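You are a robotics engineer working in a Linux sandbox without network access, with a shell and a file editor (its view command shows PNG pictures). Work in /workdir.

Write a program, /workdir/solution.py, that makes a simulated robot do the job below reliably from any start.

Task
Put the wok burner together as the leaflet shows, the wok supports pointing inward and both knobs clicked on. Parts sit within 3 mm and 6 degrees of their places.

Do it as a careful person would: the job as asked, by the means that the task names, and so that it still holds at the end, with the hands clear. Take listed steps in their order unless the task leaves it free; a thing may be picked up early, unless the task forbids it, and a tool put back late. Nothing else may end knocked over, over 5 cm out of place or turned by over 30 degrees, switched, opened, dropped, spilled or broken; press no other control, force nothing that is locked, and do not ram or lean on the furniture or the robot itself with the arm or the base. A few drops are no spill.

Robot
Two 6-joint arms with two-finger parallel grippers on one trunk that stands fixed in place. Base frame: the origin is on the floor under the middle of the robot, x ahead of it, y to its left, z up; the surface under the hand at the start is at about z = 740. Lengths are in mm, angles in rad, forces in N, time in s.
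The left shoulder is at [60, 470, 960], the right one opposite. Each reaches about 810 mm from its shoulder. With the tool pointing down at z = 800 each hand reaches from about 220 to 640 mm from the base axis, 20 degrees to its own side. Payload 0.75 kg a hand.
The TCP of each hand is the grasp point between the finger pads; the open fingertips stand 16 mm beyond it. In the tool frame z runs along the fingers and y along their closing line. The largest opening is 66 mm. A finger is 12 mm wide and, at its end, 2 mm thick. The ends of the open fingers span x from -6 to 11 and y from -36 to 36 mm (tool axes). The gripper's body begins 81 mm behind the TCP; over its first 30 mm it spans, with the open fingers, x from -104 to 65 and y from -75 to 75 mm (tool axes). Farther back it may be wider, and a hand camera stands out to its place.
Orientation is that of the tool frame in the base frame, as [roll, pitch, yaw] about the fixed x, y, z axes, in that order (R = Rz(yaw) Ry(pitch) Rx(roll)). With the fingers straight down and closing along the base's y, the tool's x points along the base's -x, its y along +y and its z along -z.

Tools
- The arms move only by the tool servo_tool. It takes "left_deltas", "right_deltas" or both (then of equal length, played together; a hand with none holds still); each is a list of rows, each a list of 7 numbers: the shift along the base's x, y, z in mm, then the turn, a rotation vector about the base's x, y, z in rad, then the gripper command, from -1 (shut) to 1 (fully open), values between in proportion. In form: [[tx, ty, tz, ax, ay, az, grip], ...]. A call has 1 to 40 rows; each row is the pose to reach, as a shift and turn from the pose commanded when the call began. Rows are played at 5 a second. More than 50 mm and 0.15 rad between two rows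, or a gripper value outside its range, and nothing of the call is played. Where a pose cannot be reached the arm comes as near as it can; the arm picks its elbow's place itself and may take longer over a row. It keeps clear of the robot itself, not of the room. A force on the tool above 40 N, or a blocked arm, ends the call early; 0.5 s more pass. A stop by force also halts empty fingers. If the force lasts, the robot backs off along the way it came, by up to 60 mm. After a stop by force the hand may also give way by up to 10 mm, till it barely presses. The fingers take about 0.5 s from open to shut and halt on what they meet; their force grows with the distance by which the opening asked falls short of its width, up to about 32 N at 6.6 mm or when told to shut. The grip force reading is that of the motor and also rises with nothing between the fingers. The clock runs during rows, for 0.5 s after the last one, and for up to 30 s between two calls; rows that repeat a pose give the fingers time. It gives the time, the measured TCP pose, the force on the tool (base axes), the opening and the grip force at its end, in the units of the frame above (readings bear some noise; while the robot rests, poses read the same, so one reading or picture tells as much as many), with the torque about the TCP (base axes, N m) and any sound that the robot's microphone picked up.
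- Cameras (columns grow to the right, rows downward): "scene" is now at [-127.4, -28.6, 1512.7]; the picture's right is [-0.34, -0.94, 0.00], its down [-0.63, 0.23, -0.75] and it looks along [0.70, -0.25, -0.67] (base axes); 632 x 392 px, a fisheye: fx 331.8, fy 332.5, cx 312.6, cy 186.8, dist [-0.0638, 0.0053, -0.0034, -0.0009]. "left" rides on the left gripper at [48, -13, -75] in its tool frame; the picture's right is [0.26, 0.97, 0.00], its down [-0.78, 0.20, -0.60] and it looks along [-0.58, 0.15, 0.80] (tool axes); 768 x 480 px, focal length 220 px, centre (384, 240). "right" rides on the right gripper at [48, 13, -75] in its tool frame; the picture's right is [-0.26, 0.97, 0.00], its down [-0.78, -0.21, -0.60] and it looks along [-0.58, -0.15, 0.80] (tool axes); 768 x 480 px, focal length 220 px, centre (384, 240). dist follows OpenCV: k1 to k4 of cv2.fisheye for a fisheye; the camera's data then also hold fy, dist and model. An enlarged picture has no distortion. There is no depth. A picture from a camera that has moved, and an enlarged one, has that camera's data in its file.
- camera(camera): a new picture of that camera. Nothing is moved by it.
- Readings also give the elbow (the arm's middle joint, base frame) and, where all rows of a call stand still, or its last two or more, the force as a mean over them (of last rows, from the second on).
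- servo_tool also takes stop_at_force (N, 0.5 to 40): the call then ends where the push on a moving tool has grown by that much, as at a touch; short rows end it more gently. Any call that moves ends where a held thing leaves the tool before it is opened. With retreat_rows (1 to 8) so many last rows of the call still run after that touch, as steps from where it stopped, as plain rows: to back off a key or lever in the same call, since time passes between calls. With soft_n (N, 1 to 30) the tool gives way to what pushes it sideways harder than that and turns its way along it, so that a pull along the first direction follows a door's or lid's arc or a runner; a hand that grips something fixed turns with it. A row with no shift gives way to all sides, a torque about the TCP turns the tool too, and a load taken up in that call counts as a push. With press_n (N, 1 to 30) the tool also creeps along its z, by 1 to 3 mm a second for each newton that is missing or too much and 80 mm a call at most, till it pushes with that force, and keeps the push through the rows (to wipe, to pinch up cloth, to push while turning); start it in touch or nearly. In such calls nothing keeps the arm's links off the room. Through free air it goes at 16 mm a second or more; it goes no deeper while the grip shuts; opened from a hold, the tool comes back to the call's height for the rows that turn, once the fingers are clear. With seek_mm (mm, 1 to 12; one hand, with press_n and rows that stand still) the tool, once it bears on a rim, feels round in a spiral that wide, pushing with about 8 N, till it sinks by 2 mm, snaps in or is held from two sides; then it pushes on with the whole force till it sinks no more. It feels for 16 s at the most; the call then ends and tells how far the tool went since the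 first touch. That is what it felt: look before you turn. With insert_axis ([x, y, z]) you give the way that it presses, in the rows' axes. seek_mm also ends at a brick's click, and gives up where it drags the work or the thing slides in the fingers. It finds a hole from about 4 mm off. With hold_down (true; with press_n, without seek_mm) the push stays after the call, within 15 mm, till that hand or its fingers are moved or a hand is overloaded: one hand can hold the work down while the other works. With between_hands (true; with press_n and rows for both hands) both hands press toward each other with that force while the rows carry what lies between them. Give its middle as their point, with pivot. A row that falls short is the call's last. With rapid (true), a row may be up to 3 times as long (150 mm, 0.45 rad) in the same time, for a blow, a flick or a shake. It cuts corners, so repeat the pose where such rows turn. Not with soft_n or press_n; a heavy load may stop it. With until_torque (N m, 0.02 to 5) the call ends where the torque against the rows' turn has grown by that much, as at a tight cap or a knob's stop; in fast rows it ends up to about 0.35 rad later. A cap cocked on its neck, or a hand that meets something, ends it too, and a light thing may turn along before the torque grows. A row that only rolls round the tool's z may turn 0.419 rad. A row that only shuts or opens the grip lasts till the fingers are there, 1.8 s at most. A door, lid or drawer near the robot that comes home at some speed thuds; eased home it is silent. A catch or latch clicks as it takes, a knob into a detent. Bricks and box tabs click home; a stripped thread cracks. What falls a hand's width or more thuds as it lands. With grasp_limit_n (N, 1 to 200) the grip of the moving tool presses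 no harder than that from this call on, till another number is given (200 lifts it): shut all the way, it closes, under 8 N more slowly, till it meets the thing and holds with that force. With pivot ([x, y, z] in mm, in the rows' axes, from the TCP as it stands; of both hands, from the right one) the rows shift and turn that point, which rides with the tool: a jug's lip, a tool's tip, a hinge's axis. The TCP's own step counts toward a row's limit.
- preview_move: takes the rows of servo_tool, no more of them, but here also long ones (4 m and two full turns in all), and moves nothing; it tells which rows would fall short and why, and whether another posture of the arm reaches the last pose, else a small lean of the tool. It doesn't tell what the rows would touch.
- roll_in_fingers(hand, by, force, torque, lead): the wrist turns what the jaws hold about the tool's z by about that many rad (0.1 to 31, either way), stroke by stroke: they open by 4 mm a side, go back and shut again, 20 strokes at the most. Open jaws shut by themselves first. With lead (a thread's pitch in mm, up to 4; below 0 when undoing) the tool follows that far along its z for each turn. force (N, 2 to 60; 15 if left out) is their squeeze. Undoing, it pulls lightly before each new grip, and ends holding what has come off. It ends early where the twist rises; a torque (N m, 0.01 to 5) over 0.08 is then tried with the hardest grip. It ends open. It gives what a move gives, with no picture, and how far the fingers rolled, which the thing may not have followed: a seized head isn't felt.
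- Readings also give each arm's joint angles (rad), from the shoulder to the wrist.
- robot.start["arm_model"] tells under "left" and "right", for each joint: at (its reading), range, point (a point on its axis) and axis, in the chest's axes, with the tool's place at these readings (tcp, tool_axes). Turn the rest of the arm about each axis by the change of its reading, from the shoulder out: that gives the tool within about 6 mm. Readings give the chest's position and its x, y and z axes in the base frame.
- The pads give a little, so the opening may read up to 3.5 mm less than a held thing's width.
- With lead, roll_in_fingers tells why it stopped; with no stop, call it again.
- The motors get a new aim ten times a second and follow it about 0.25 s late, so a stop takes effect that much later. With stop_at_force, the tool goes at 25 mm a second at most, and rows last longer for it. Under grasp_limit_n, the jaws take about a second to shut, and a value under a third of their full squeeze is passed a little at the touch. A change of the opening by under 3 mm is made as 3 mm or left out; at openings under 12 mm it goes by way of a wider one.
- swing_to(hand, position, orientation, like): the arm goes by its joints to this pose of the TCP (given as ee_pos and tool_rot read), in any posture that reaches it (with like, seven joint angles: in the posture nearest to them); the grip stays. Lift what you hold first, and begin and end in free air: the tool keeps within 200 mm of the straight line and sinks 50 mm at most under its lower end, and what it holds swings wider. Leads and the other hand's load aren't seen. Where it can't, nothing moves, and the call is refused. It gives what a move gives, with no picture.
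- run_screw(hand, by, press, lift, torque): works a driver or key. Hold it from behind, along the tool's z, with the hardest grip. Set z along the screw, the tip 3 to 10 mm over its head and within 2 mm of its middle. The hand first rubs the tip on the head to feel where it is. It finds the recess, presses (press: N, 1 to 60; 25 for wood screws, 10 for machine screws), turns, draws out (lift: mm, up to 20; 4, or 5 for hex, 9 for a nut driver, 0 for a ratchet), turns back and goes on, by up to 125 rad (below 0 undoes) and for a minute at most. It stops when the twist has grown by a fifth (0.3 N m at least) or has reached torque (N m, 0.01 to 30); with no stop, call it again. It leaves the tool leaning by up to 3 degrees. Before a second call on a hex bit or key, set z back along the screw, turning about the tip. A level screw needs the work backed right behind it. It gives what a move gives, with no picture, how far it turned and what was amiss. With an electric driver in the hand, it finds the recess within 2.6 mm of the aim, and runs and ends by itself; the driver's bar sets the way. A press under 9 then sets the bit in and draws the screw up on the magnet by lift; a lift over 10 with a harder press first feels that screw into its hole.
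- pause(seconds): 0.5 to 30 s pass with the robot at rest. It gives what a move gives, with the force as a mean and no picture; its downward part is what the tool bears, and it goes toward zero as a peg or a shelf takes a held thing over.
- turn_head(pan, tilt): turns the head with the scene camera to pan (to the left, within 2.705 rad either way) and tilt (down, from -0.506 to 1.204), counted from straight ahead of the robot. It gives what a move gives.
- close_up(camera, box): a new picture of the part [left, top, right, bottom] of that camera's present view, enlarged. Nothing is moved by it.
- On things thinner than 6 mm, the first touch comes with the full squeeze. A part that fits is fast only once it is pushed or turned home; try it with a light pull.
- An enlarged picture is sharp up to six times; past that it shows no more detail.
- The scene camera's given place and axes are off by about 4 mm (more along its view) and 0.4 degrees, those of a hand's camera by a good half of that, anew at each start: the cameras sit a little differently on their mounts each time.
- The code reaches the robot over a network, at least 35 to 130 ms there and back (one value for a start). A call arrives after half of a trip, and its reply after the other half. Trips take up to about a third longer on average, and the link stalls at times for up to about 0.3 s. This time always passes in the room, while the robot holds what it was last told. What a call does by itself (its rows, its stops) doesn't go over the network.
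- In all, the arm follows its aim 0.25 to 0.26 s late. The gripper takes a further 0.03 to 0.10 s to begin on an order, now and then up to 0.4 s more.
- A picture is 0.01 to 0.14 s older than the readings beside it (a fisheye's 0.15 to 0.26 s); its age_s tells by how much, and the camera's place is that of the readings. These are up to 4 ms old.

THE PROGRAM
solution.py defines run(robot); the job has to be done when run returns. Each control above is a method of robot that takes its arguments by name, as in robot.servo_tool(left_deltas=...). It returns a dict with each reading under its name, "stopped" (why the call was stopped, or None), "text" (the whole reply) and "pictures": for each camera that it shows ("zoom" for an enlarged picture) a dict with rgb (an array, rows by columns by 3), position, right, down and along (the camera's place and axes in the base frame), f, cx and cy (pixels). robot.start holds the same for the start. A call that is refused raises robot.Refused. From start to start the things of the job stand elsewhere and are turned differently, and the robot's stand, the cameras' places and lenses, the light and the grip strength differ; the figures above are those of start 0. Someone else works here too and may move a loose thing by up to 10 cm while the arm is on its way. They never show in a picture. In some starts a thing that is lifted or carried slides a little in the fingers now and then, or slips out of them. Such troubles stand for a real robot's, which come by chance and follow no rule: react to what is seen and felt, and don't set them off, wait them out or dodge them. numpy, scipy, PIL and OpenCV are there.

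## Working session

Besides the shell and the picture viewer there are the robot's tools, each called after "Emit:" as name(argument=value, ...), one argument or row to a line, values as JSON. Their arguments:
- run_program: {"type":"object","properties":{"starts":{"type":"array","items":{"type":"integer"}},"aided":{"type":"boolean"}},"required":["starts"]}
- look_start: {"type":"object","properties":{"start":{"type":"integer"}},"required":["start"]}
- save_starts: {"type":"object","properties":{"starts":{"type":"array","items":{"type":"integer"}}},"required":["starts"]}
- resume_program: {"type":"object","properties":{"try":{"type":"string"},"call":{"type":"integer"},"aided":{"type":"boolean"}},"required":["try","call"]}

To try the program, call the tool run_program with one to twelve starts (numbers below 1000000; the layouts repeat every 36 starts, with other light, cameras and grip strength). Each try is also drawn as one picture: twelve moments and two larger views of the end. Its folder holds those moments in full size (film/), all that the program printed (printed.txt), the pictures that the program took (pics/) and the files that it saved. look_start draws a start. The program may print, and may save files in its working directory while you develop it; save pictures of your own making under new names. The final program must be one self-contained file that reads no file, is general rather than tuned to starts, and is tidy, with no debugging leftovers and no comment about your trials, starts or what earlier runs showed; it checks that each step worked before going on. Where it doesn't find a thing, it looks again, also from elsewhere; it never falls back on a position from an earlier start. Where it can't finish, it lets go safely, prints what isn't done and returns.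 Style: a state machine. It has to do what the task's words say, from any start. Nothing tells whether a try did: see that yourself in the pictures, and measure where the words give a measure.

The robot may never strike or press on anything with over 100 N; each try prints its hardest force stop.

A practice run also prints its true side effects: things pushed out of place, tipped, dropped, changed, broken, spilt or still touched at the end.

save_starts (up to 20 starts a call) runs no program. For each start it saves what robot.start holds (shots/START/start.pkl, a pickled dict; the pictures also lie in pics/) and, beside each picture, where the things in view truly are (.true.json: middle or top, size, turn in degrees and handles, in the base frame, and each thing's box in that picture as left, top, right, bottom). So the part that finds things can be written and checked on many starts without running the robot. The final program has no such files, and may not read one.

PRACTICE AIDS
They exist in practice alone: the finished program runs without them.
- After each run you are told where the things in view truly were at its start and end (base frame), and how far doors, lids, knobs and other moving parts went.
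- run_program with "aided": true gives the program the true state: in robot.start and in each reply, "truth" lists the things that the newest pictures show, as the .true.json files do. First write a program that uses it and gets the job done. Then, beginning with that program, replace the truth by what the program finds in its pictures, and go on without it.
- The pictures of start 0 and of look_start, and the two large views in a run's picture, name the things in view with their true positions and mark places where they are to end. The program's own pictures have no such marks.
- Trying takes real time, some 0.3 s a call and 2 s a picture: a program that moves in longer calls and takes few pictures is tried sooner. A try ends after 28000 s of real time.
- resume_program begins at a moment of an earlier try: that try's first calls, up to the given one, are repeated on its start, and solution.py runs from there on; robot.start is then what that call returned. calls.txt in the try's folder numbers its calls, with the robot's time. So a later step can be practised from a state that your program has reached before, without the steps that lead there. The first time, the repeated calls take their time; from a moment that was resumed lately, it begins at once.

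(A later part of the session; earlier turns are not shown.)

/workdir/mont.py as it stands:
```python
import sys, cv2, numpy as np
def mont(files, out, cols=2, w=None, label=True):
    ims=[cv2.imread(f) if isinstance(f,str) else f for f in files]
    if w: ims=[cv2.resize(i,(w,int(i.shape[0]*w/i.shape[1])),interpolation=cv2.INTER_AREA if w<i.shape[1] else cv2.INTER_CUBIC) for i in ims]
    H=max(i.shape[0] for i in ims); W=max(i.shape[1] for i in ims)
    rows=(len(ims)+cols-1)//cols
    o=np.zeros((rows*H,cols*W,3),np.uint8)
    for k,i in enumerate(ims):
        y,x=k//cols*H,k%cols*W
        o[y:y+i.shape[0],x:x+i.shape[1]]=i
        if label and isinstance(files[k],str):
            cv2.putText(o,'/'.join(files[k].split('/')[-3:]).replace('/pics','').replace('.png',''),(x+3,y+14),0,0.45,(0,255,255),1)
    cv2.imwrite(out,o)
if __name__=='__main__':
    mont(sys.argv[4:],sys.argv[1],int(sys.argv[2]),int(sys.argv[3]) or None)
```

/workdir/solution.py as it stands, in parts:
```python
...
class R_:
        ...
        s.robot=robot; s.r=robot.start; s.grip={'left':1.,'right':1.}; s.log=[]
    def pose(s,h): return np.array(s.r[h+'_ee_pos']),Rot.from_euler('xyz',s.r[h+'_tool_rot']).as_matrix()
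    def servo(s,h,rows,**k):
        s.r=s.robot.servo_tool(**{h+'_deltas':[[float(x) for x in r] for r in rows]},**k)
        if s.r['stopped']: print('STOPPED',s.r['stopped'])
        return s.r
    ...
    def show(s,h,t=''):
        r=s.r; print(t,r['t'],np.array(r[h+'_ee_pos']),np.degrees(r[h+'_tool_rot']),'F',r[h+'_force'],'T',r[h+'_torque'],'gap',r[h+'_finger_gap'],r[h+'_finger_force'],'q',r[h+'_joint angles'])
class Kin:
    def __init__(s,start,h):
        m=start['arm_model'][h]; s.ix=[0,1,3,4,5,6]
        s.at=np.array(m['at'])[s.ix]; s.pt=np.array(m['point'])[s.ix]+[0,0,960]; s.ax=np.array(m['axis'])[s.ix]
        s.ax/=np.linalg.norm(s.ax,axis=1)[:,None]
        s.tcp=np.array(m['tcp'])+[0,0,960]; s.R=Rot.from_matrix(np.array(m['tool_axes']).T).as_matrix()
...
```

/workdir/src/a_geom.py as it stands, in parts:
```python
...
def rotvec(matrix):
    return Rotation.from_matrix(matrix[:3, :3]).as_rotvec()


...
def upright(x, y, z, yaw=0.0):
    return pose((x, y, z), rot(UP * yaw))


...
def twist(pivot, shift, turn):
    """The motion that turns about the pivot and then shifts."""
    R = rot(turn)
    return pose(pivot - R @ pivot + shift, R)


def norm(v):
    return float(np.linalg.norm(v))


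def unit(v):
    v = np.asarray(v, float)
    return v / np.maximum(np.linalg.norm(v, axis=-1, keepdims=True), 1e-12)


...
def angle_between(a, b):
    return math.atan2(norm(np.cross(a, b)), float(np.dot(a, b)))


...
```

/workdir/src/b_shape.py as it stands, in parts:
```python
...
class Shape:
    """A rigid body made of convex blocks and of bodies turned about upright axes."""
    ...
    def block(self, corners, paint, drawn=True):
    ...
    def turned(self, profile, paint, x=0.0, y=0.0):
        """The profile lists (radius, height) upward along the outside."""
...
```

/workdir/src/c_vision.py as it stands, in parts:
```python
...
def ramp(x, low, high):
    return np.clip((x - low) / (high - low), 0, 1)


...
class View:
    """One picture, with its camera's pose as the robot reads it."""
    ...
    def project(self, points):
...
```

```bash
cd /workdir
cat > src/d_parts.py <<'EOF'

# ---------------------------------------------------------------- the parts (mm, z up from their feet)

POST, PEG_FOOT, RAIL_TOP = 90.0, 71.5, 25.0
STEM_X, STEM_Y, VALVE_TOP = -124.0, 34.0, 31.5
PIN_CIRCLE = 46.0


def frame_shape():
    s = Shape(3.0)
    for k in range(4):
        side = upright(0, 0, 0, k * math.pi / 2)
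        corner = side @ upright(POST, POST, 0, math.pi / 4)
        s.box((-10.75, 10.75), (-10.75, 10.75), (1.2, 71.3), BLUE, corner, bevel=1.0)
        s.box((-5.95, 5.95), (-5.95, 5.95), (70, 90), BLUE, corner)
        s.box((84.1, 95.9), (-88, 88), (14, 24.8), BLUE, side)
        s.box((87.5, 93.5), (-6, 6), (24, 34), BLUE, side, drawn=False)
    s.box((-112, 88), (-6.5, 6.5), (13.9, 24.3), BLUE)
    s.box((-6.2, 6.2), (-88, 88), (13.9, 24.3), BLUE)
    s.turned([(8.9, 24), (8.9, 55.3), (6.9, 57.3), (0, 57.3)], BRASS)
    s.box((-137.8, -110.3), (-54.8, 54.8), (0, 31.3), BRASS, bevel=1.8)
    for y in (-STEM_Y, STEM_Y):
        s.turned([(3.5, 31), (3.5, 46.2), (2.5, 47.2), (0, 47.2)], STEEL, STEM_X, y)
    return s


def finger_shape(gap, grown=0.0):
    s = Shape(2.0)
    g = grown
    for side in (-1, 1):
        def at(rows):
            return [(x, side * (gap / 2 + y), z) for x, y, z in rows]
        tip = [(x, y, 16 + g) for x in (-0.8 - g, 8.6 + g) for y in (0, 0.4 + g)]
        neck = [(x, y, -45) for x in (-13.5 - g, 21.7 + g) for y in (0, 24 + g)]
        bulge = [(21 + (10 + g) * math.cos(a), y, -54 + (10 + g) * math.sin(a))
                 for a in np.arange(8) * math.pi / 4 for y in (0, 24)]
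        s.block(at(tip + neck), BLACK)
        s.block(at(bulge + [(-16, 0, -45), (-18, 0, -60), (-18, 24, -60)]), BLACK, drawn=False)
        s.block(at(itertools.product((-16, 24), (0, 26), (-58, -85))), BLACK, drawn=False)
    return s

EOF
cat > src/e_arm.py <<'EOF'

# ---------------------------------------------------------------- the arms

SIDES = ("left", "right")
DEAD_BAND = np.array([2.5, 14.0, 10.0, 3.0, 4.0, 3.0]) * 1e-3    # rad by which friction makes a joint lag


def spin(angle, axis):
    """Rotation matrices about y (axis 1) or z (axis 2) for an array of angles."""
    i, j = (2, 0) if axis == 1 else (0, 1)
    R = np.zeros(np.shape(angle) + (3, 3))
    R[..., axis, axis] = 1
    R[..., i, i] = R[..., j, j] = np.cos(angle)
    R[..., j, i] = np.sin(angle)
    R[..., i, j] = -R[..., j, i]
    return R


def tool_turn(heading, lean):
    """Fingers down, leaning toward the heading; the camera looks that way from behind them."""
    return spin(heading, 2) @ spin(math.pi - np.asarray(lean), 1)


class Chain:
    """An arm's geometry. Joints: waist, shoulder, elbow, forearm roll, wrist bend, tool roll."""

    def __init__(self, start, side):
        model = start["arm_model"][side]
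        points = np.array(model["point"]) + start["chest position"]
        upper = points[3] - points[1]
        self.shoulder = points[1]
        self.upper, self.fore = norm(upper), norm(points[5] - points[3])
        self.hand = norm(np.array(model["tcp"]) + start["chest position"] - points[5])
        self.crook = angle_between(upper, UP) - model["at"][1]
        self.limits = np.array(model["range"])[[0, 1, 3, 4, 5, 6]]

    def forward(self, q, jacobian=False):
        waist = spin(q[0], 2)
        elbow = self.shoulder + waist @ spin(q[1] + self.crook, 1)[:, 2] * self.upper
        fore = waist @ spin(q[1] + q[2], 1)
        wrist = elbow + fore[:, 2] * self.fore
        rolled = fore @ spin(q[3], 2)
        R = rolled @ spin(q[4], 1) @ spin(q[5], 2)
        T = pose(wrist + R[:, 2] * self.hand, R)
        if not jacobian:
            return T
        axes = np.array([UP, waist[:, 1], waist[:, 1], fore[:, 2], rolled[:, 1], R[:, 2]])
        pivots = np.array([self.shoulder, self.shoulder, elbow, wrist, wrist, wrist])
        return np.vstack([np.cross(axes, T[:3, 3] - pivots).T, axes.T])

    def inverse(self, T):
        """Joints for one pose or many, and the millimetres of reach that are left."""
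        R = T[..., :3, :3]
        x, y, z = np.moveaxis(T[..., :3, 3] - R[..., 2] * self.hand - self.shoulder, -1, 0)
        wanted = np.sqrt(x * x + y * y + z * z)
        far = np.clip(wanted, 40, self.upper + self.fore - 2)
        rise = np.arctan2(np.hypot(x, y), z)
        upper = rise - np.arccos((far ** 2 + self.upper ** 2 - self.fore ** 2) / (2 * far * self.upper))
        fore = rise + np.arccos((far ** 2 + self.fore ** 2 - self.upper ** 2) / (2 * far * self.fore))
        waist, shoulder = np.arctan2(y, x), upper - self.crook
        W = np.swapaxes(spin(waist, 2) @ spin(fore, 1), -1, -2) @ R
        q = [waist, shoulder, fore - shoulder, np.arctan2(W[..., 1, 2], W[..., 0, 2]),
             np.arccos(np.clip(W[..., 2, 2], -1, 1)), np.arctan2(W[..., 2, 1], -W[..., 2, 0])]
        return np.stack(q, -1), self.upper + self.fore - wanted

    def strain(self, T):
        """A cost that grows near the end of the reach, a joint's limit or a straight wrist."""
        q, spare = self.inverse(T)
        room = np.minimum(q - self.limits[:, 0], self.limits[:, 1] - q).min(-1)
        bend = q[..., 4]
        cost = (3 * ramp(spare, 45, 12) ** 2 + 3 * ramp(bend, 0.55, 0.2) ** 2 + 3 * ramp(room, 0.5, 0.15) ** 2
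                + 0.25 * q[..., 3] ** 2 + 0.12 * q[..., 5] ** 2)
        return np.where((spare > 11) & (bend > 0.2) & (room > 0.15), cost, np.inf)


class Link:
    """The robot with its latest readings."""

    def __init__(self, robot):
        self.robot = robot
        self.readings = robot.start

    def call(self, control, **arguments):
        reply = getattr(self.robot, control)(**arguments)
        if "left_ee_pos" in reply:
            self.readings = reply
        return reply


class Arm:
    """Moves one arm by its joints, leading each by its friction, and learns how its readings err."""

    def __init__(self, link, side):
        self.link, self.side = link, side
        self.chain = Chain(link.robot.start, side)
        self.lead = np.zeros(6)         # command minus reading
        self.opening = 66.0             # the commanded opening
        self.sightings = []             # (joints, true pose) pairs
        self.errors = np.zeros(6)       # true minus read joint angles
        self.mount = np.zeros(3)        # the camera's true place minus its given one, in tool axes

    def reading(self, name):
        return self.link.readings[f"{self.side}_{name}"]

    @property
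    def read(self):
        return pose(self.reading("ee_pos"), Rotation.from_euler("xyz", self.reading("tool_rot")).as_matrix())

    @property
    def joints(self):
        return self.chain.inverse(self.read)[0]

    @property
    def gap(self):
        return self.reading("finger_gap")

    @property
    def tool(self):
        """Where the tool is believed to be."""
        return self.chain.forward(self.joints + self.errors)

    def learn(self, true_tool):
        """Takes note that the tool is really there now."""
        self.errors = self.chain.inverse(true_tool)[0] - self.joints

    def solve(self, T):
        return self.chain.inverse(T)[0] - self.errors

    def play(self, path, opening=None, rest=0, pressing=False, **options):
        """Plays a list of joint aims, one a row, and tells why it stopped early, if it did."""
        if opening is not None:
            self.opening = opening
        grip = float(np.clip(self.opening / 33 - 1, -1, 1))
        path = list(path) + [path[-1]] * rest
        while path:
            origin = self.chain.forward(self.joints + self.lead)
            rows = []
            while path and len(rows) < 40 and (not rows or norm(rows[-1][3:6]) < 2.4):
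                aim = path.pop(0)
                T = self.chain.forward(aim)
                rows.append([*map(float, T[:3, 3] - origin[:3, 3]), *map(float, rotvec(T @ inv(origin))), grip])
            reply = self.link.call("servo_tool", **{f"{self.side}_deltas": rows}, **options)
            if "commanded pose is now the measured one" in reply["text"]:
                self.lead = np.zeros(6)
            else:
                self.lead = aim - self.joints
                if not (pressing or path):
                    self.lead = np.clip(self.lead, -DEAD_BAND, DEAD_BAND)
            if reply["stopped"]:
                return reply["stopped"]
        return None

    def follow(self, corners, speed=40.0, **options):
        """Goes through the given joint positions, at about speed millimetres a row."""
        corners = [self.joints, *corners]
        dense = [corners[0]]
        for a, b in zip(corners, corners[1:]):
            count = int(np.abs(b - a).max() / 0.02) + 1
            dense += [a + (b - a) * (k + 1) / count for k in range(count)]
        poses = [self.chain.forward(q) for q in dense]
        length = np.cumsum([0] + [max(norm(B[:3, 3] - A[:3, 3]), 330 * norm(rotvec(B @ inv(A))), 130 * np.abs(b - a).max())
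                                  for A, B, a, b in zip(poses, poses[1:], dense, dense[1:])])
        count = int(length[-1] / speed + 1.6) if length[-1] > speed / 2 else 1
        paces = np.minimum(1, 0.45 * np.minimum(np.arange(count, 0, -1), np.arange(1, count + 1)))
        while length[-1] / paces.sum() * paces.max() > speed:
            paces = np.insert(paces, len(paces) // 2, 1.0)
        marks = np.cumsum(paces) / paces.sum() * length[-1]
        aims = np.array([np.interp(marks, length, column) for column in np.array(dense).T]).T
        lead, reached, path = self.lead.copy(), corners[0].copy(), []
        for aim in aims:
            moving = np.abs(aim - reached) > 0.0006
            lead = np.where(moving, np.sign(aim - reached) * DEAD_BAND, lead)
            reached = np.where(moving, aim, reached)
            path.append(reached + lead)
        return self.play(self.thinned(path), **options)

    def thinned(self, path):
        """Puts in more rows wherever two would lie too far apart."""
        rows, last = [], self.joints + self.lead
        for aim in path:
            A, B = self.chain.forward(last), self.chain.forward(aim)
            count = int(max(norm(B[:3, 3] - A[:3, 3]) / 47, norm(rotvec(B @ inv(A))) / 0.14)) + 1
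            rows += [last + (aim - last) * (k + 1) / count for k in range(count)]
            last = aim
        return rows

    def line(self, start, end):
        """Joint positions along a straight move of the tool."""
        turn, shift = rotvec(end @ inv(start)), end[:3, 3] - start[:3, 3]
        count = int(max(norm(shift) / 15, norm(turn) / 0.06)) + 1
        shares = (np.arange(count) + 1) / count
        return [self.solve(twist(start[:3, 3], shift * s, turn * s) @ start) for s in shares]

    def glide(self, goal, speed=25.0, **options):
        return self.follow(self.line(self.tool, goal), speed, **options)

    def fingers(self, opening, rest=0, **options):
        return self.play([self.joints + self.lead], opening, rest, **options)

EOF
cat > exp.py <<'EOF'
import pickle
np.set_printoptions(precision=2,suppress=True,linewidth=200)
LOG=[]
def snap(link,cam,box=None,tag=''):
    r=link.call('camera',camera=cam) if box is None else link.call('close_up',camera=cam,box=[float(x) for x in box])
    p=list(r['pictures'].values())[0]
    q=dict(p); q['rgb']=cv2.imencode('.png',p['rgb'])[1]
    LOG.append(dict(tag=tag,cam=cam,pic=q,state={k:v for k,v in link.readings.items() if k not in('pictures','truth')},truth=r.get('truth')))
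    return p
def zoom_at(link,cam,p,P,rad,tag):
    v=View(p,[1,1,1]); u=v.project(P); w=float(np.clip(rad*v.f/((P-v.eye)@v.pose[:3,2]),v.size[1]/12,v.size[1]/2-1)); hw=np.array([min(w*(1.6 if cam!='scene' else 1),383),w])
    u=np.clip(u,hw,v.size-hw); return snap(link,cam,np.r_[u-hw,u+hw],tag)
def run(robot):
    link=Link(robot); A={s:Arm(link,s) for s in SIDES}; T=robot.start['truth']
    try:
        park={s:pose([250,430*k,1050],tool_turn(0,0)) for s,k in zip(SIDES,(1,-1))}
        for s in SIDES: A[s].follow([A[s].solve(park[s])])
        link.call('turn_head',pan=-0.1,tilt=0.88); p=snap(link,'scene',tag='scene')
        for n in ('burner head','enamel drip pan','wind ring','wok support'):
            t=[t for t in T if t['name']==n][0]; zoom_at(link,'scene',p,np.array(t['centre']),t['size'][0]*.6,n)
        for n,rad,up in (('burner head',62,60),('enamel drip pan',85,70),('wind ring',95,110),('wok support',45,50),('red valve knob',25,40),('black valve knob',25,40),('large flame cap',25,40),('small flame cap',22,40)):
            t=min([t for t in T if t['name']==n],key=lambda t:abs(t['centre'][0]-430)+abs(abs(t['centre'][1])-400)); P=np.array(t['centre'],float); s='left' if P[1]>-60 else 'right'; a=A[s]
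            d=P-a.chain.shoulder; az=math.atan2(d[1],d[0]); first=True
            for dz,lean in ((-60,0),(-30,20),(0,-15),(40,25),(75,10),(0,30)):
                R=tool_turn(az+dz*DEG,lean*DEG); G=pose(P+[0,0,up+t['size'][2]/2]-unit(R[:,0]*-1*[1,1,0])*up*0.5,R)
                if not np.isfinite(a.chain.strain(G)): print('skip',n,dz,lean); continue
                up1=a.tool.copy(); up1[2,3]=max(up1[2,3],930); up2=G.copy(); up2[2,3]=max(G[2,3],930)
                r=a.follow(a.line(a.tool,up1)+[a.solve(up2)]+a.line(up2,G))
                e=a.tool; print(n,dz,lean,r,link.readings['t'],'err',e[:3,3]-G[:3,3],np.degrees(rotvec(e@inv(G))),(a.joints-a.solve(G))*1e3)
                p=snap(link,s,tag=n+' wide'); zoom_at(link,s,p,P,rad+6,n)
            up1=a.tool.copy(); up1[2,3]=950; a.follow(a.line(a.tool,up1)+[a.solve(park[s])])
    finally: pickle.dump(LOG,open('log.pkl','wb'))
EOF
cat src/[a-y]_*.py exp.py > solution.py
```

```text
(no output)
```

Emit:
run_program(
  starts=[0,9,16],
  aided=true,
)

```text
start 0: the program ran to its end; ended at 202 s after 145 calls; force stops 0; side effects: none; picture: runs/006_start0/film.png
truly, at the start (base frame, mm): enamel drip pan middle [580.0, -329.0, 749.0], turned -90.0 degrees; burner head middle [332.0, 133.0, 767.0], turned 15.0 degrees; small flame cap middle [426.0, -544.0, 752.0], turned -106.0 degrees; small flame cap middle [303.0, -438.0, 752.0], turned 82.0 degrees; small flame cap middle [429.0, -325.0, 752.0], turned 56.0 degrees; small flame cap middle [345.0, -287.0, 752.0], turned 47.0 degrees; small flame cap middle [285.0, 10.0, 752.0], turned 23.0 degrees; small flame cap middle [582.0, -549.0, 752.0], turned -107.0 degrees; large flame cap middle [302.0, -364.0, 752.0], turned -17.0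 degrees; wind ring middle [512.0, 157.0, 770.0], turned 174.0 degrees; wok support middle [482.0, -468.0, 757.0], turned 119.0 degrees; wok support middle [713.0, -384.0, 757.0], turned -79.0 degrees; wok support middle [700.0, 264.0, 757.0], turned -141.0 degrees; wok support middle [393.0, 356.0, 757.0], turned 103.0 degrees; red valve knob middle [358.0, 268.0, 751.0], turned -78.0 degrees; black valve knob middle [302.0, 342.0, 751.0], turned -91.0 degrees
truly, at the end (base frame, mm): enamel drip pan middle [580.0, -329.0, 749.0], turned -90.0 degrees; burner head middle [332.0, 133.0, 767.0], turned 15.0 degrees; small flame cap middle [426.0, -544.0, 752.0], turned -106.0 degrees; small flame cap middle [303.0, -438.0, 752.0], turned 82.0 degrees; small flame cap middle [429.0, -325.0, 752.0], turned 56.0 degrees; small flame cap middle [345.0, -287.0, 752.0], turned 47.0 degrees; small flame cap middle [285.0, 10.0, 752.0], turned 23.0 degrees; small flame cap middle [582.0, -549.0, 752.0], turned -107.0 degrees; large flame cap middle [302.0, -364.0, 752.0], turned -17.0 degrees; wind ring middle [512.0, 157.0, 770.0], turned 174.0 degrees; wok support middle [482.0, -468.0, 757.0], turned 119.0 degrees; wok support middle [713.0, -384.0, 757.0], turned -79.0 degrees; wok support middle [700.0, 264.0, 757.0], turned -141.0 degrees; wok support middle [393.0, 356.0, 757.0], turned 103.0 degrees; red valve knob middle [358.0, 268.0, 751.0], turned -78.0 degrees; black valve knob middle [302.0, 342.0, 751.0], turned -91.0 degrees
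-4.93]
skip wok support 0 30
red valve knob -60 0 None 111.5 err [-5.05  3.05 -3.3 ] [ 0.1   1.29 -0.54] [  5.76   4.47   9.04 -14.94   6.8   26.42]
red valve knob -30 20 None 115.3 err [-4.58  2.8  -2.5 ] [0.04 0.84 0.19] [  5.11   0.43  11.73 -10.98   4.43  10.16]
red valve knob 0 -15 None 119.3 err [-2.45  4.17 -3.8 ] [ 0.8   0.44 -0.15] [ 1.36  6.98  8.71  9.42 -1.49 -2.79]
red valve knob 40 25 None 123.9 err [-1.3   3.24 -2.8 ] [1.24 0.43 0.33] [-2.4   9.91 -2.85 -9.38 18.09  8.05]
red valve knob 75 10 None 127.7 err [-4.27  0.98 -2.6 ] [0.41 0.09 0.21] [ -8.67   1.59  11.1    7.82  -3.37 -19.16]
skip red valve knob 0 30
black valve knob -60 0 None 135.4 err [-2.17  1.31  0.8 ] [ 0.07  1.3  -0.32] [  7.24   1.45  -6.71 -13.62  26.56  23.93]
black valve knob -30 20 None 139.1 err [-0.47  0.16 -0.8 ] [ 0.11 -0.16  0.18] [ -2.99   1.26   4.06 -12.79  -8.65   8.88]
black valve knob 0 -15 None 143.2 err [-0.92  2.34 -2.7 ] [ 1.01  0.06 -0.34] [ -5.14   9.41   1.9   18.9   -1.97 -15.17]
black valve knob 40 25 None 147.5 err [-0.94  0.99 -1.2 ] [ 1.01  0.12 -0.02] [-9.28  8.92 -3.67 -8.28 15.98  5.06]
black valve knob 75 10 None 151.3 err [-2.39  0.05 -0.8 ] [ 0.48  0.22 -0.  ] [ -8.53   2.63   1.41   4.25   6.47 -11.09]
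skip black valve knob 0 30
large flame cap -60 0 None 157.3 err [-0.9  -0.96 -0.8 ] [-0.79  0.44  0.01] [  5.05   6.17  -4.49 -15.11  11.53  17.45]
large flame cap -30 20 None 160.9 err [ 0.18 -2.12 -0.7 ] [-0.2  -0.09 -0.1 ] [ -5.23   1.9    3.49 -19.1   -1.5   14.99]
large flame cap 0 -15 None 164.9 err [-0.38  0.82 -0.9 ] [ 0.34  1.1  -0.03] [ -5.51  11.81 -10.19  14.35  13.74 -17.2 ]
large flame cap 40 25 None 169.3 err [-3.12  0.92 -4.2 ] [ 0.51  1.06 -0.2 ] [ -2.89  20.24   2.04  22.12   5.94 -19.18]
large flame cap 75 10 None 173.1 err [-2.7  -1.03 -5.  ] [-0.1   1.22  0.28] [ -3.76  21.51  -2.55   2.65   4.21 -10.3 ]
skip large flame cap 0 30
small flame cap -60 0 None 181.0 err [-5.56 -1.77 -4.5 ] [-0.65  0.89 -0.03] [ 3.82  5.76 10.83 -5.62  2.24  8.3 ]
small flame cap -30 20 None 184.6 err [-4.12 -2.08 -4.9 ] [-0.46  0.77 -0.16] [ 1.37  8.52  7.53 -2.84  1.1   6.42]
small flame cap 0 -15 None 188.6 err [-4.08 -0.39 -3.6 ] [-0.06  1.16 -0.25] [-0.77  9.25  2.96  7.83  6.99 -1.56]
small flame cap 40 25 None 192.9 err [-0.84  0.47 -2.9 ] [0.55 1.16 0.04] [-5.36 13.84 -9.39  1.9  19.61  0.78]
small flame cap 75 10 None 196.7 err [-4.04 -3.03 -6.7 ] [0.07 1.12 0.05] [ -8.18  14.07   6.81   8.34   0.51 -15.1 ]
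skip small flame cap 0 30

start 9: the program ran to its end; ended at 182 s after 136 calls; force stops 0; side effects: none; picture: runs/006_start9/film.png
truly, at the start (base frame, mm): enamel drip pan middle [632.0, -242.0, 749.0], turned -100.0 degrees; burner head middle [391.0, 204.0, 767.0], turned -80.0 degrees; small flame cap middle [507.0, -362.0, 752.0], turned 5.0 degrees; small flame cap middle [447.0, -231.0, 752.0], turned 71.0 degrees; small flame cap middle [331.0, -212.0, 752.0], turned -146.0 degrees; small flame cap middle [317.0, -88.0, 752.0], turned 90.0 degrees; small flame cap middle [322.0, 86.0, 752.0], turned -176.0 degrees; small flame cap middle [394.0, -234.0, 752.0], turned -111.0 degrees; large flame cap middle [390.0, -322.0, 752.0], turned -52.0 degrees; wind ring middle [586.0, 263.0, 770.0], turned -86.0 degrees; wok support middle [473.0, -418.0, 757.0], turned 15.0 degrees; wok support middle [620.0, -426.0, 757.0], turned -118.0 degrees; wok support middle [577.0, 486.0, 757.0], turned 94.0 degrees; wok support middle [369.0, 330.0, 757.0], turned -3.0 degrees; red valve knob middle [410.0, 484.0, 751.0], turned 140.0 degrees; black valve knob middle [496.0, 404.0, 751.0], turned 114.0 degrees
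truly, at the end (base frame, mm): enamel drip pan middle [632.0, -242.0, 749.0], turned -100.0 degrees; burner head middle [439.0, 244.0, 767.0], turned -82.0 degrees; small flame cap middle [507.0, -362.0, 752.0], turned 5.0 degrees; small flame cap middle [447.0, -231.0, 752.0], turned 71.0 degrees; small flame cap middle [331.0, -212.0, 752.0], turned -146.0 degrees; small flame cap middle [317.0, -88.0, 752.0], turned 90.0 degrees; small flame cap middle [322.0, 86.0, 752.0], turned -176.0 degrees; small flame cap middle [394.0, -234.0, 752.0], turned -111.0 degrees; large flame cap middle [390.0, -322.0, 752.0], turned -52.0 degrees; wind ring middle [586.0, 263.0, 770.0], turned -86.0 degrees; wok support middle [473.0, -418.0, 757.0], turned 15.0 degrees; wok support middle [620.0, -426.0, 757.0], turned -118.0 degrees; wok support middle [577.0, 486.0, 757.0], turned 94.0 degrees; wok support middle [369.0, 330.0, 757.0], turned -3.0 degrees; red valve knob middle [410.0, 484.0, 751.0], turned 140.0 degrees; black valve knob middle [496.0, 404.0, 751.0], turned 114.0 degrees
4.45 -6.63  5.48  6.13 -5.27]
skip wok support 0 30
red valve knob -60 0 None 93.3 err [-3.61 -3.7  -3.2 ] [-0.45  0.91  0.48] [-6.14  7.21  4.01 -9.87  5.29 -7.  ]
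red valve knob -30 20 None 96.7 err [-3.59  1.91 -1.8 ] [-0.22  0.57 -0.07] [10.8   2.18  4.53 -0.9   7.88 10.8 ]
red valve knob 0 -15 None 100.6 err [-1.32  0.41 -4.5 ] [ 0.61  0.72 -0.33] [-5.23 14.88 -2.59 12.74 -0.03 -9.06]
red valve knob 40 25 None 104.8 err [-3.01  0.06 -3.2 ] [0.86 0.8  0.1 ] [ -9.96  11.45   0.18   7.31  15.99 -12.59]
red valve knob 75 10 None 108.4 err [-1.31 -0.39 -4.5 ] [ 0.25  0.73 -0.19] [-3.22 15.04 -2.92  4.06  1.57 -2.82]
skip red valve knob 0 30
black valve knob -60 0 None 116.2 err [-6.1   0.38 -6.7 ] [-0.45  1.64 -0.59] [  4.34  12.81   5.51 -13.72   9.49  23.43]
black valve knob -30 20 None 120.0 err [-3.47  1.02 -5.7 ] [-0.18  0.95  0.31] [ 3.61 11.38  4.07 -5.51  1.66  1.97]
black valve knob 0 -15 None 123.8 err [-2.32  1.91 -5.9 ] [ 0.5   0.86 -0.02] [ 0.64 14.54 -0.44  6.77  2.12 -3.02]
black valve knob 40 25 None 128.3 err [-2.73  2.32 -6.3 ] [0.93 0.72 0.46] [ -3.13  16.72   0.04  18.21  10.76 -22.72]
black valve knob 75 10 None 132.1 err [-2.09  1.13 -8.1 ] [ 0.37  0.92 -0.25] [ 0.36 19.5  -1.24  2.79 -1.53  2.67]
skip black valve knob 0 30
large flame cap -60 0 None 138.7 err [-0.18 -0.01 -2.8 ] [-0.68  0.29 -0.59] [  4.91  11.38  -5.97 -12.24   4.59  24.23]
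large flame cap -30 20 None 142.4 err [-4.1  -1.33 -3.  ] [-0.49  0.34  0.11] [  6.1    3.38  10.19 -15.61  -0.01  18.28]
large flame cap 0 -15 None 146.2 err [-1.75 -2.91 -3.7 ] [-0.05  1.    0.34] [ -7.19  11.46   0.27   2.86   4.54 -15.76]
large flame cap 40 25 None 150.4 err [-4.49  2.6  -4.5 ] [0.35 0.9  0.2 ] [  5.52  12.29   5.41  20.4    2.98 -15.4 ]
large flame cap 75 10 None 154.1 err [-3.39  0.24 -4.6 ] [-0.    1.29  0.04] [-0.08 14.85 -2.3   6.01 10.16 -3.6 ]
skip large flame cap 0 30
small flame cap -60 0 None 161.9 err [-5.61 -1.68 -6.1 ] [-0.73  0.94 -0.27] [ 3.24  6.9  12.73 -9.57 -0.39 13.67]
small flame cap -30 20 None 165.3 err [-5.61  1.95 -5.1 ] [-0.53  0.81 -0.16] [ 12.     7.49   7.21 -10.6    6.99  21.83]
small flame cap 0 -15 None 169.1 err [-4.06 -2.8  -4.5 ] [ 0.04  0.67 -0.04] [-5.04  2.2  15.79  2.25 -6.77 -5.81]
small flame cap 40 25 None 173.7 err [-4.03 -3.1  -5.  ] [0.38 1.12 0.42] [-12.01  10.52   2.25   7.92  16.5  -20.09]
small flame cap 75 10 None 177.3 err [-1.61 -0.31 -5.  ] [ 0.39  0.76 -0.36] [-3.86 11.97 -0.55 10.35  1.55 -3.66]
skip small flame cap 0 30

start 16: the program ran to its end; ended at 193 s after 139 calls; force stops 0; side effects: none; picture: runs/006_start16/film.png
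truly, at the start (base frame, mm): enamel drip pan middle [567.0, -321.0, 749.0], turned -90.0 degrees; burner head middle [394.0, 150.0, 767.0], turned -87.0 degrees; small flame cap middle [708.0, -254.0, 752.0], turned -91.0 degrees; small flame cap middle [414.0, -263.0, 752.0], turned -51.0 degrees; small flame cap middle [422.0, -375.0, 752.0], turned -113.0 degrees; small flame cap middle [369.0, -483.0, 752.0], turned 56.0 degrees; small flame cap middle [352.0, -273.0, 752.0], turned 111.0 degrees; small flame cap middle [677.0, -314.0, 752.0], turned -105.0 degrees; large flame cap middle [543.0, -583.0, 752.0], turned -35.0 degrees; wind ring middle [578.0, 155.0, 770.0], turned -105.0 degrees; wok support middle [461.0, -533.0, 757.0], turned 35.0 degrees; wok support middle [740.0, -449.0, 757.0], turned 119.0 degrees; wok support middle [728.0, 314.0, 757.0], turned -37.0 degrees; wok support middle [484.0, 391.0, 757.0], turned -94.0 degrees; red valve knob middle [411.0, 350.0, 751.0], turned 142.0 degrees; black valve knob middle [583.0, 325.0, 751.0], turned -123.0 degrees
truly, at the end (base frame, mm): enamel drip pan middle [567.0, -321.0, 749.0], turned -90.0 degrees; burner head middle [394.0, 150.0, 767.0], turned -87.0 degrees; small flame cap middle [708.0, -254.0, 752.0], turned -91.0 degrees; small flame cap middle [414.0, -263.0, 752.0], turned -51.0 degrees; small flame cap middle [422.0, -375.0, 752.0], turned -113.0 degrees; small flame cap middle [369.0, -483.0, 752.0], turned 56.0 degrees; small flame cap middle [352.0, -273.0, 752.0], turned 111.0 degrees; small flame cap middle [677.0, -314.0, 752.0], turned -105.0 degrees; large flame cap middle [543.0, -583.0, 752.0], turned -35.0 degrees; wind ring middle [578.0, 155.0, 770.0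], turned -105.0 degrees; wok support middle [461.0, -533.0, 757.0], turned 35.0 degrees; wok support middle [740.0, -449.0, 757.0], turned 119.0 degrees; wok support middle [728.0, 314.0, 757.0], turned -37.0 degrees; wok support middle [484.0, 391.0, 757.0], turned -94.0 degrees; red valve knob middle [411.0, 350.0, 751.0], turned 142.0 degrees; black valve knob middle [583.0, 325.0, 751.0], turned -123.0 degrees
truly, parts that move: lid side flap turns from 101 (shut) to 0 (open) degrees: -0 at the start, -0 to -0 on the way, -0 at the end
51  4.12 20.59 -6.74]
red valve knob -30 20 None 101.6 err [-6.35  3.13 -6.6 ] [ 0.37  0.72 -0.25] [  4.82   9.65  17.32 -12.98 -10.06  24.71]
red valve knob 0 -15 None 105.5 err [-7.68  4.83 -6.7 ] [ 0.69  1.05 -0.1 ] [ 2.41  7.06 23.53  7.24 -9.39 -1.07]
red valve knob 40 25 None 109.8 err [-4.94  3.11 -5.2 ] [1.04 1.16 0.69] [ -4.68  13.24   1.76 -12.87  17.41   1.49]
red valve knob 75 10 None 113.5 err [-0.85  0.91 -7.1 ] [ 0.86  0.41 -0.19] [ -4.32  21.9   -2.47  16.57  -3.76 -14.21]
skip red valve knob 0 30
black valve knob -60 0 None 121.0 err [-7.09  0.64 -8.1 ] [ 0.12  2.08 -0.39] [ 0.41 13.71  3.38 -6.89 18.66  9.95]
black valve knob -30 20 None 124.8 err [-3.78  0.14 -9.6 ] [ 0.12  0.62 -0.16] [ -0.89  13.75  10.67  -5.75 -12.29   8.98]
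black valve knob 0 -15 None 129.1 err [ -3.23   1.26 -11.5 ] [ 0.78  1.04 -0.03] [-2.2  22.05 -0.08  7.46 -0.73 -3.89]
black valve knob 40 25 None 133.6 err [ -5.2   1.  -10.8] [1.06 1.13 0.37] [ -6.79  20.13   2.51  13.75  10.54 -19.22]
black valve knob 75 10 None 137.3 err [ -1.15  -0.77 -12.6 ] [ 0.67  0.96 -0.19] [ -3.86  31.67 -15.38   4.94   3.88  -1.94]
black valve knob 0 30 None 142.5 err [ -6.33   3.66 -14.4 ] [0.72 1.38 0.18] [  1.26  21.81  12.35  22.43  -7.51 -20.41]
large flame cap -60 0 None 149.8 err [ -1.51  -0.44 -11.3 ] [ 0.32  1.33 -0.03] [ -1.87  30.46 -13.79   1.06   7.15  -1.98]
large flame cap -30 20 None 153.7 err [-6.11  1.92 -9.8 ] [0.28 1.54 0.15] [ 1.68 15.33  8.32  5.    2.76 -5.4 ]
large flame cap 0 -15 None 157.5 err [-1.33 -0.16  0.9 ] [-0.33  0.63 -1.46] [-0.42  1.22 -3.88 -1.29 11.99 26.57]
large flame cap 40 25 None 162.1 err [-0.55  0.33  7.8 ] [ 0.24 -1.21  0.77] [ -6.71 -20.5   11.77  29.33   5.55 -41.81]
large flame cap 75 10 None 165.6 err [ -5.76   5.43 -20.8 ] [0.14 1.94 1.36] [ 10.17  38.55   7.01  -8.92 -11.2  -10.63]
skip large flame cap 0 30
small flame cap -60 0 None 172.3 err [-11.03   1.59 -10.4 ] [-0.42  1.73  0.18] [12.27 17.55 20.4   3.39 -7.01  6.59]
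small flame cap -30 20 None 176.1 err [ -9.01  -0.68 -11.1 ] [-0.76  1.46 -0.37] [ 12.23  24.56  14.21 -23.31  -1.64  40.87]
small flame cap 0 -15 None 180.0 err [ -9.26  -4.92 -11.9 ] [-0.55  1.7   0.54] [ -3.93  21.37  23.19  -6.06 -13.4   -9.4 ]
small flame cap 40 25 None 184.5 err [ -8.84  -0.78 -13.1 ] [-0.64  1.71  0.22] [  3.92  28.7   14.58   3.44 -15.02  -9.83]
small flame cap 75 10 None 188.2 err [ -8.9  -1.3 -10.9] [-0.76  1.79 -0.1 ] [  4.45  20.73  15.12 -12.89  -6.    15.04]
skip small flame cap 0 30
```

```bash
cd /workdir && ls -la . src runs && wc -l src/*.py *.py
```

```text
.:
total 388
drwxr-xr-x  8 agent agent   4096 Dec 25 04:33 .
drwxr-xr-x 22 root  root    4096 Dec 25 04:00 ..
-rw-r--r--  1 agent agent   1523 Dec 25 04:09 an1.py
-rw-r--r--  1 agent agent   1221 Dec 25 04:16 an2.py
-rw-r--r--  1 agent agent    445 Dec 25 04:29 an3.py
-rw-r--r--  1 agent agent 272468 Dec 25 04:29 armerr.pkl
-rw-r--r--  1 agent agent   1281 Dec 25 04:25 dev.py
-rw-r--r--  1 agent agent   2595 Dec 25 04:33 exp.py
-rw-r--r--  1 agent agent   1109 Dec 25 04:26 fing.py
-rw-r--r--  1 agent agent   2447 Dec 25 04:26 fing2.py
-rw-r--r--  1 agent agent   2507 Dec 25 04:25 fitlib.py
-rw-r--r--  1 agent agent   1392 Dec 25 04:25 frame0.py
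-rw-r--r--  1 agent agent   1246 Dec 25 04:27 frame1.py
-rw-r--r--  1 agent agent   1895 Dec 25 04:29 frame2.py
-rw-r--r--  1 agent agent      0 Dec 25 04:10 head.txt
-rw-r--r--  1 agent agent   4164 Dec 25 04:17 lib0.py
-rw-r--r--  1 agent agent    841 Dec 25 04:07 mont.py
drwxr-xr-x  2 agent agent   4096 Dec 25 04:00 pics
drwxr-xr-x 11 agent agent   4096 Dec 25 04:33 runs
drwxr-xr-x 22 agent agent   4096 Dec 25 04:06 shots
-rw-r--r--  1 agent agent  28170 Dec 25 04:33 solution.py
drwxr-xr-x  2 agent agent   4096 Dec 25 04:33 src
drwxr-xr-x  3 agent agent   4096 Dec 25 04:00 start0
drwxr-xr-x  2 agent agent   4096 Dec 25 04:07 v

runs:
total 44
drwxr-xr-x 11 agent agent 4096 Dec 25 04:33 .
drwxr-xr-x  8 agent agent 4096 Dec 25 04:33 ..
drwxr-xr-x  4 agent agent 4096 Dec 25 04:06 002_start0
drwxr-xr-x  4 agent agent 4096 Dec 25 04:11 003_start0
drwxr-xr-x  4 agent agent 4096 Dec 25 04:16 004_start10
drwxr-xr-x  4 agent agent 4096 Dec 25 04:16 004_start2
drwxr-xr-x  4 agent agent 4096 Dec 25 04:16 004_start8
drwxr-xr-x  4 agent agent 4096 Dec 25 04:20 005_start0
drwxr-xr-x  4 agent agent 4096 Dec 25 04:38 006_start0
drwxr-xr-x  4 agent agent 4096 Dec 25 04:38 006_start16
drwxr-xr-x  4 agent agent 4096 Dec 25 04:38 006_start9

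src:
total 44
drwxr-xr-x 2 agent agent 4096 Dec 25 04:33 .
drwxr-xr-x 8 agent agent 4096 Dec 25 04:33 ..
-rw-r--r-- 1 agent agent 1638 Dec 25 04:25 a_geom.py
-rw-r--r-- 1 agent agent 6121 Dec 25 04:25 b_shape.py
-rw-r--r-- 1 agent agent 6927 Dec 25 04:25 c_vision.py
-rw-r--r-- 1 agent agent 1797 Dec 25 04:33 d_parts.py
-rw-r--r-- 1 agent agent 9092 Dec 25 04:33 e_arm.py
   79 src/a_geom.py
  118 src/b_shape.py
  139 src/c_vision.py
   41 src/d_parts.py
  199 src/e_arm.py
   27 an1.py
   20 an2.py
    9 an3.py
   24 dev.py
   32 exp.py
   17 fing.py
   35 fing2.py
   43 fitlib.py
   22 frame0.py
   23 frame1.py
   32 frame2.py
   79 lib0.py
   15 mont.py
  608 solution.py
 1562 total
```

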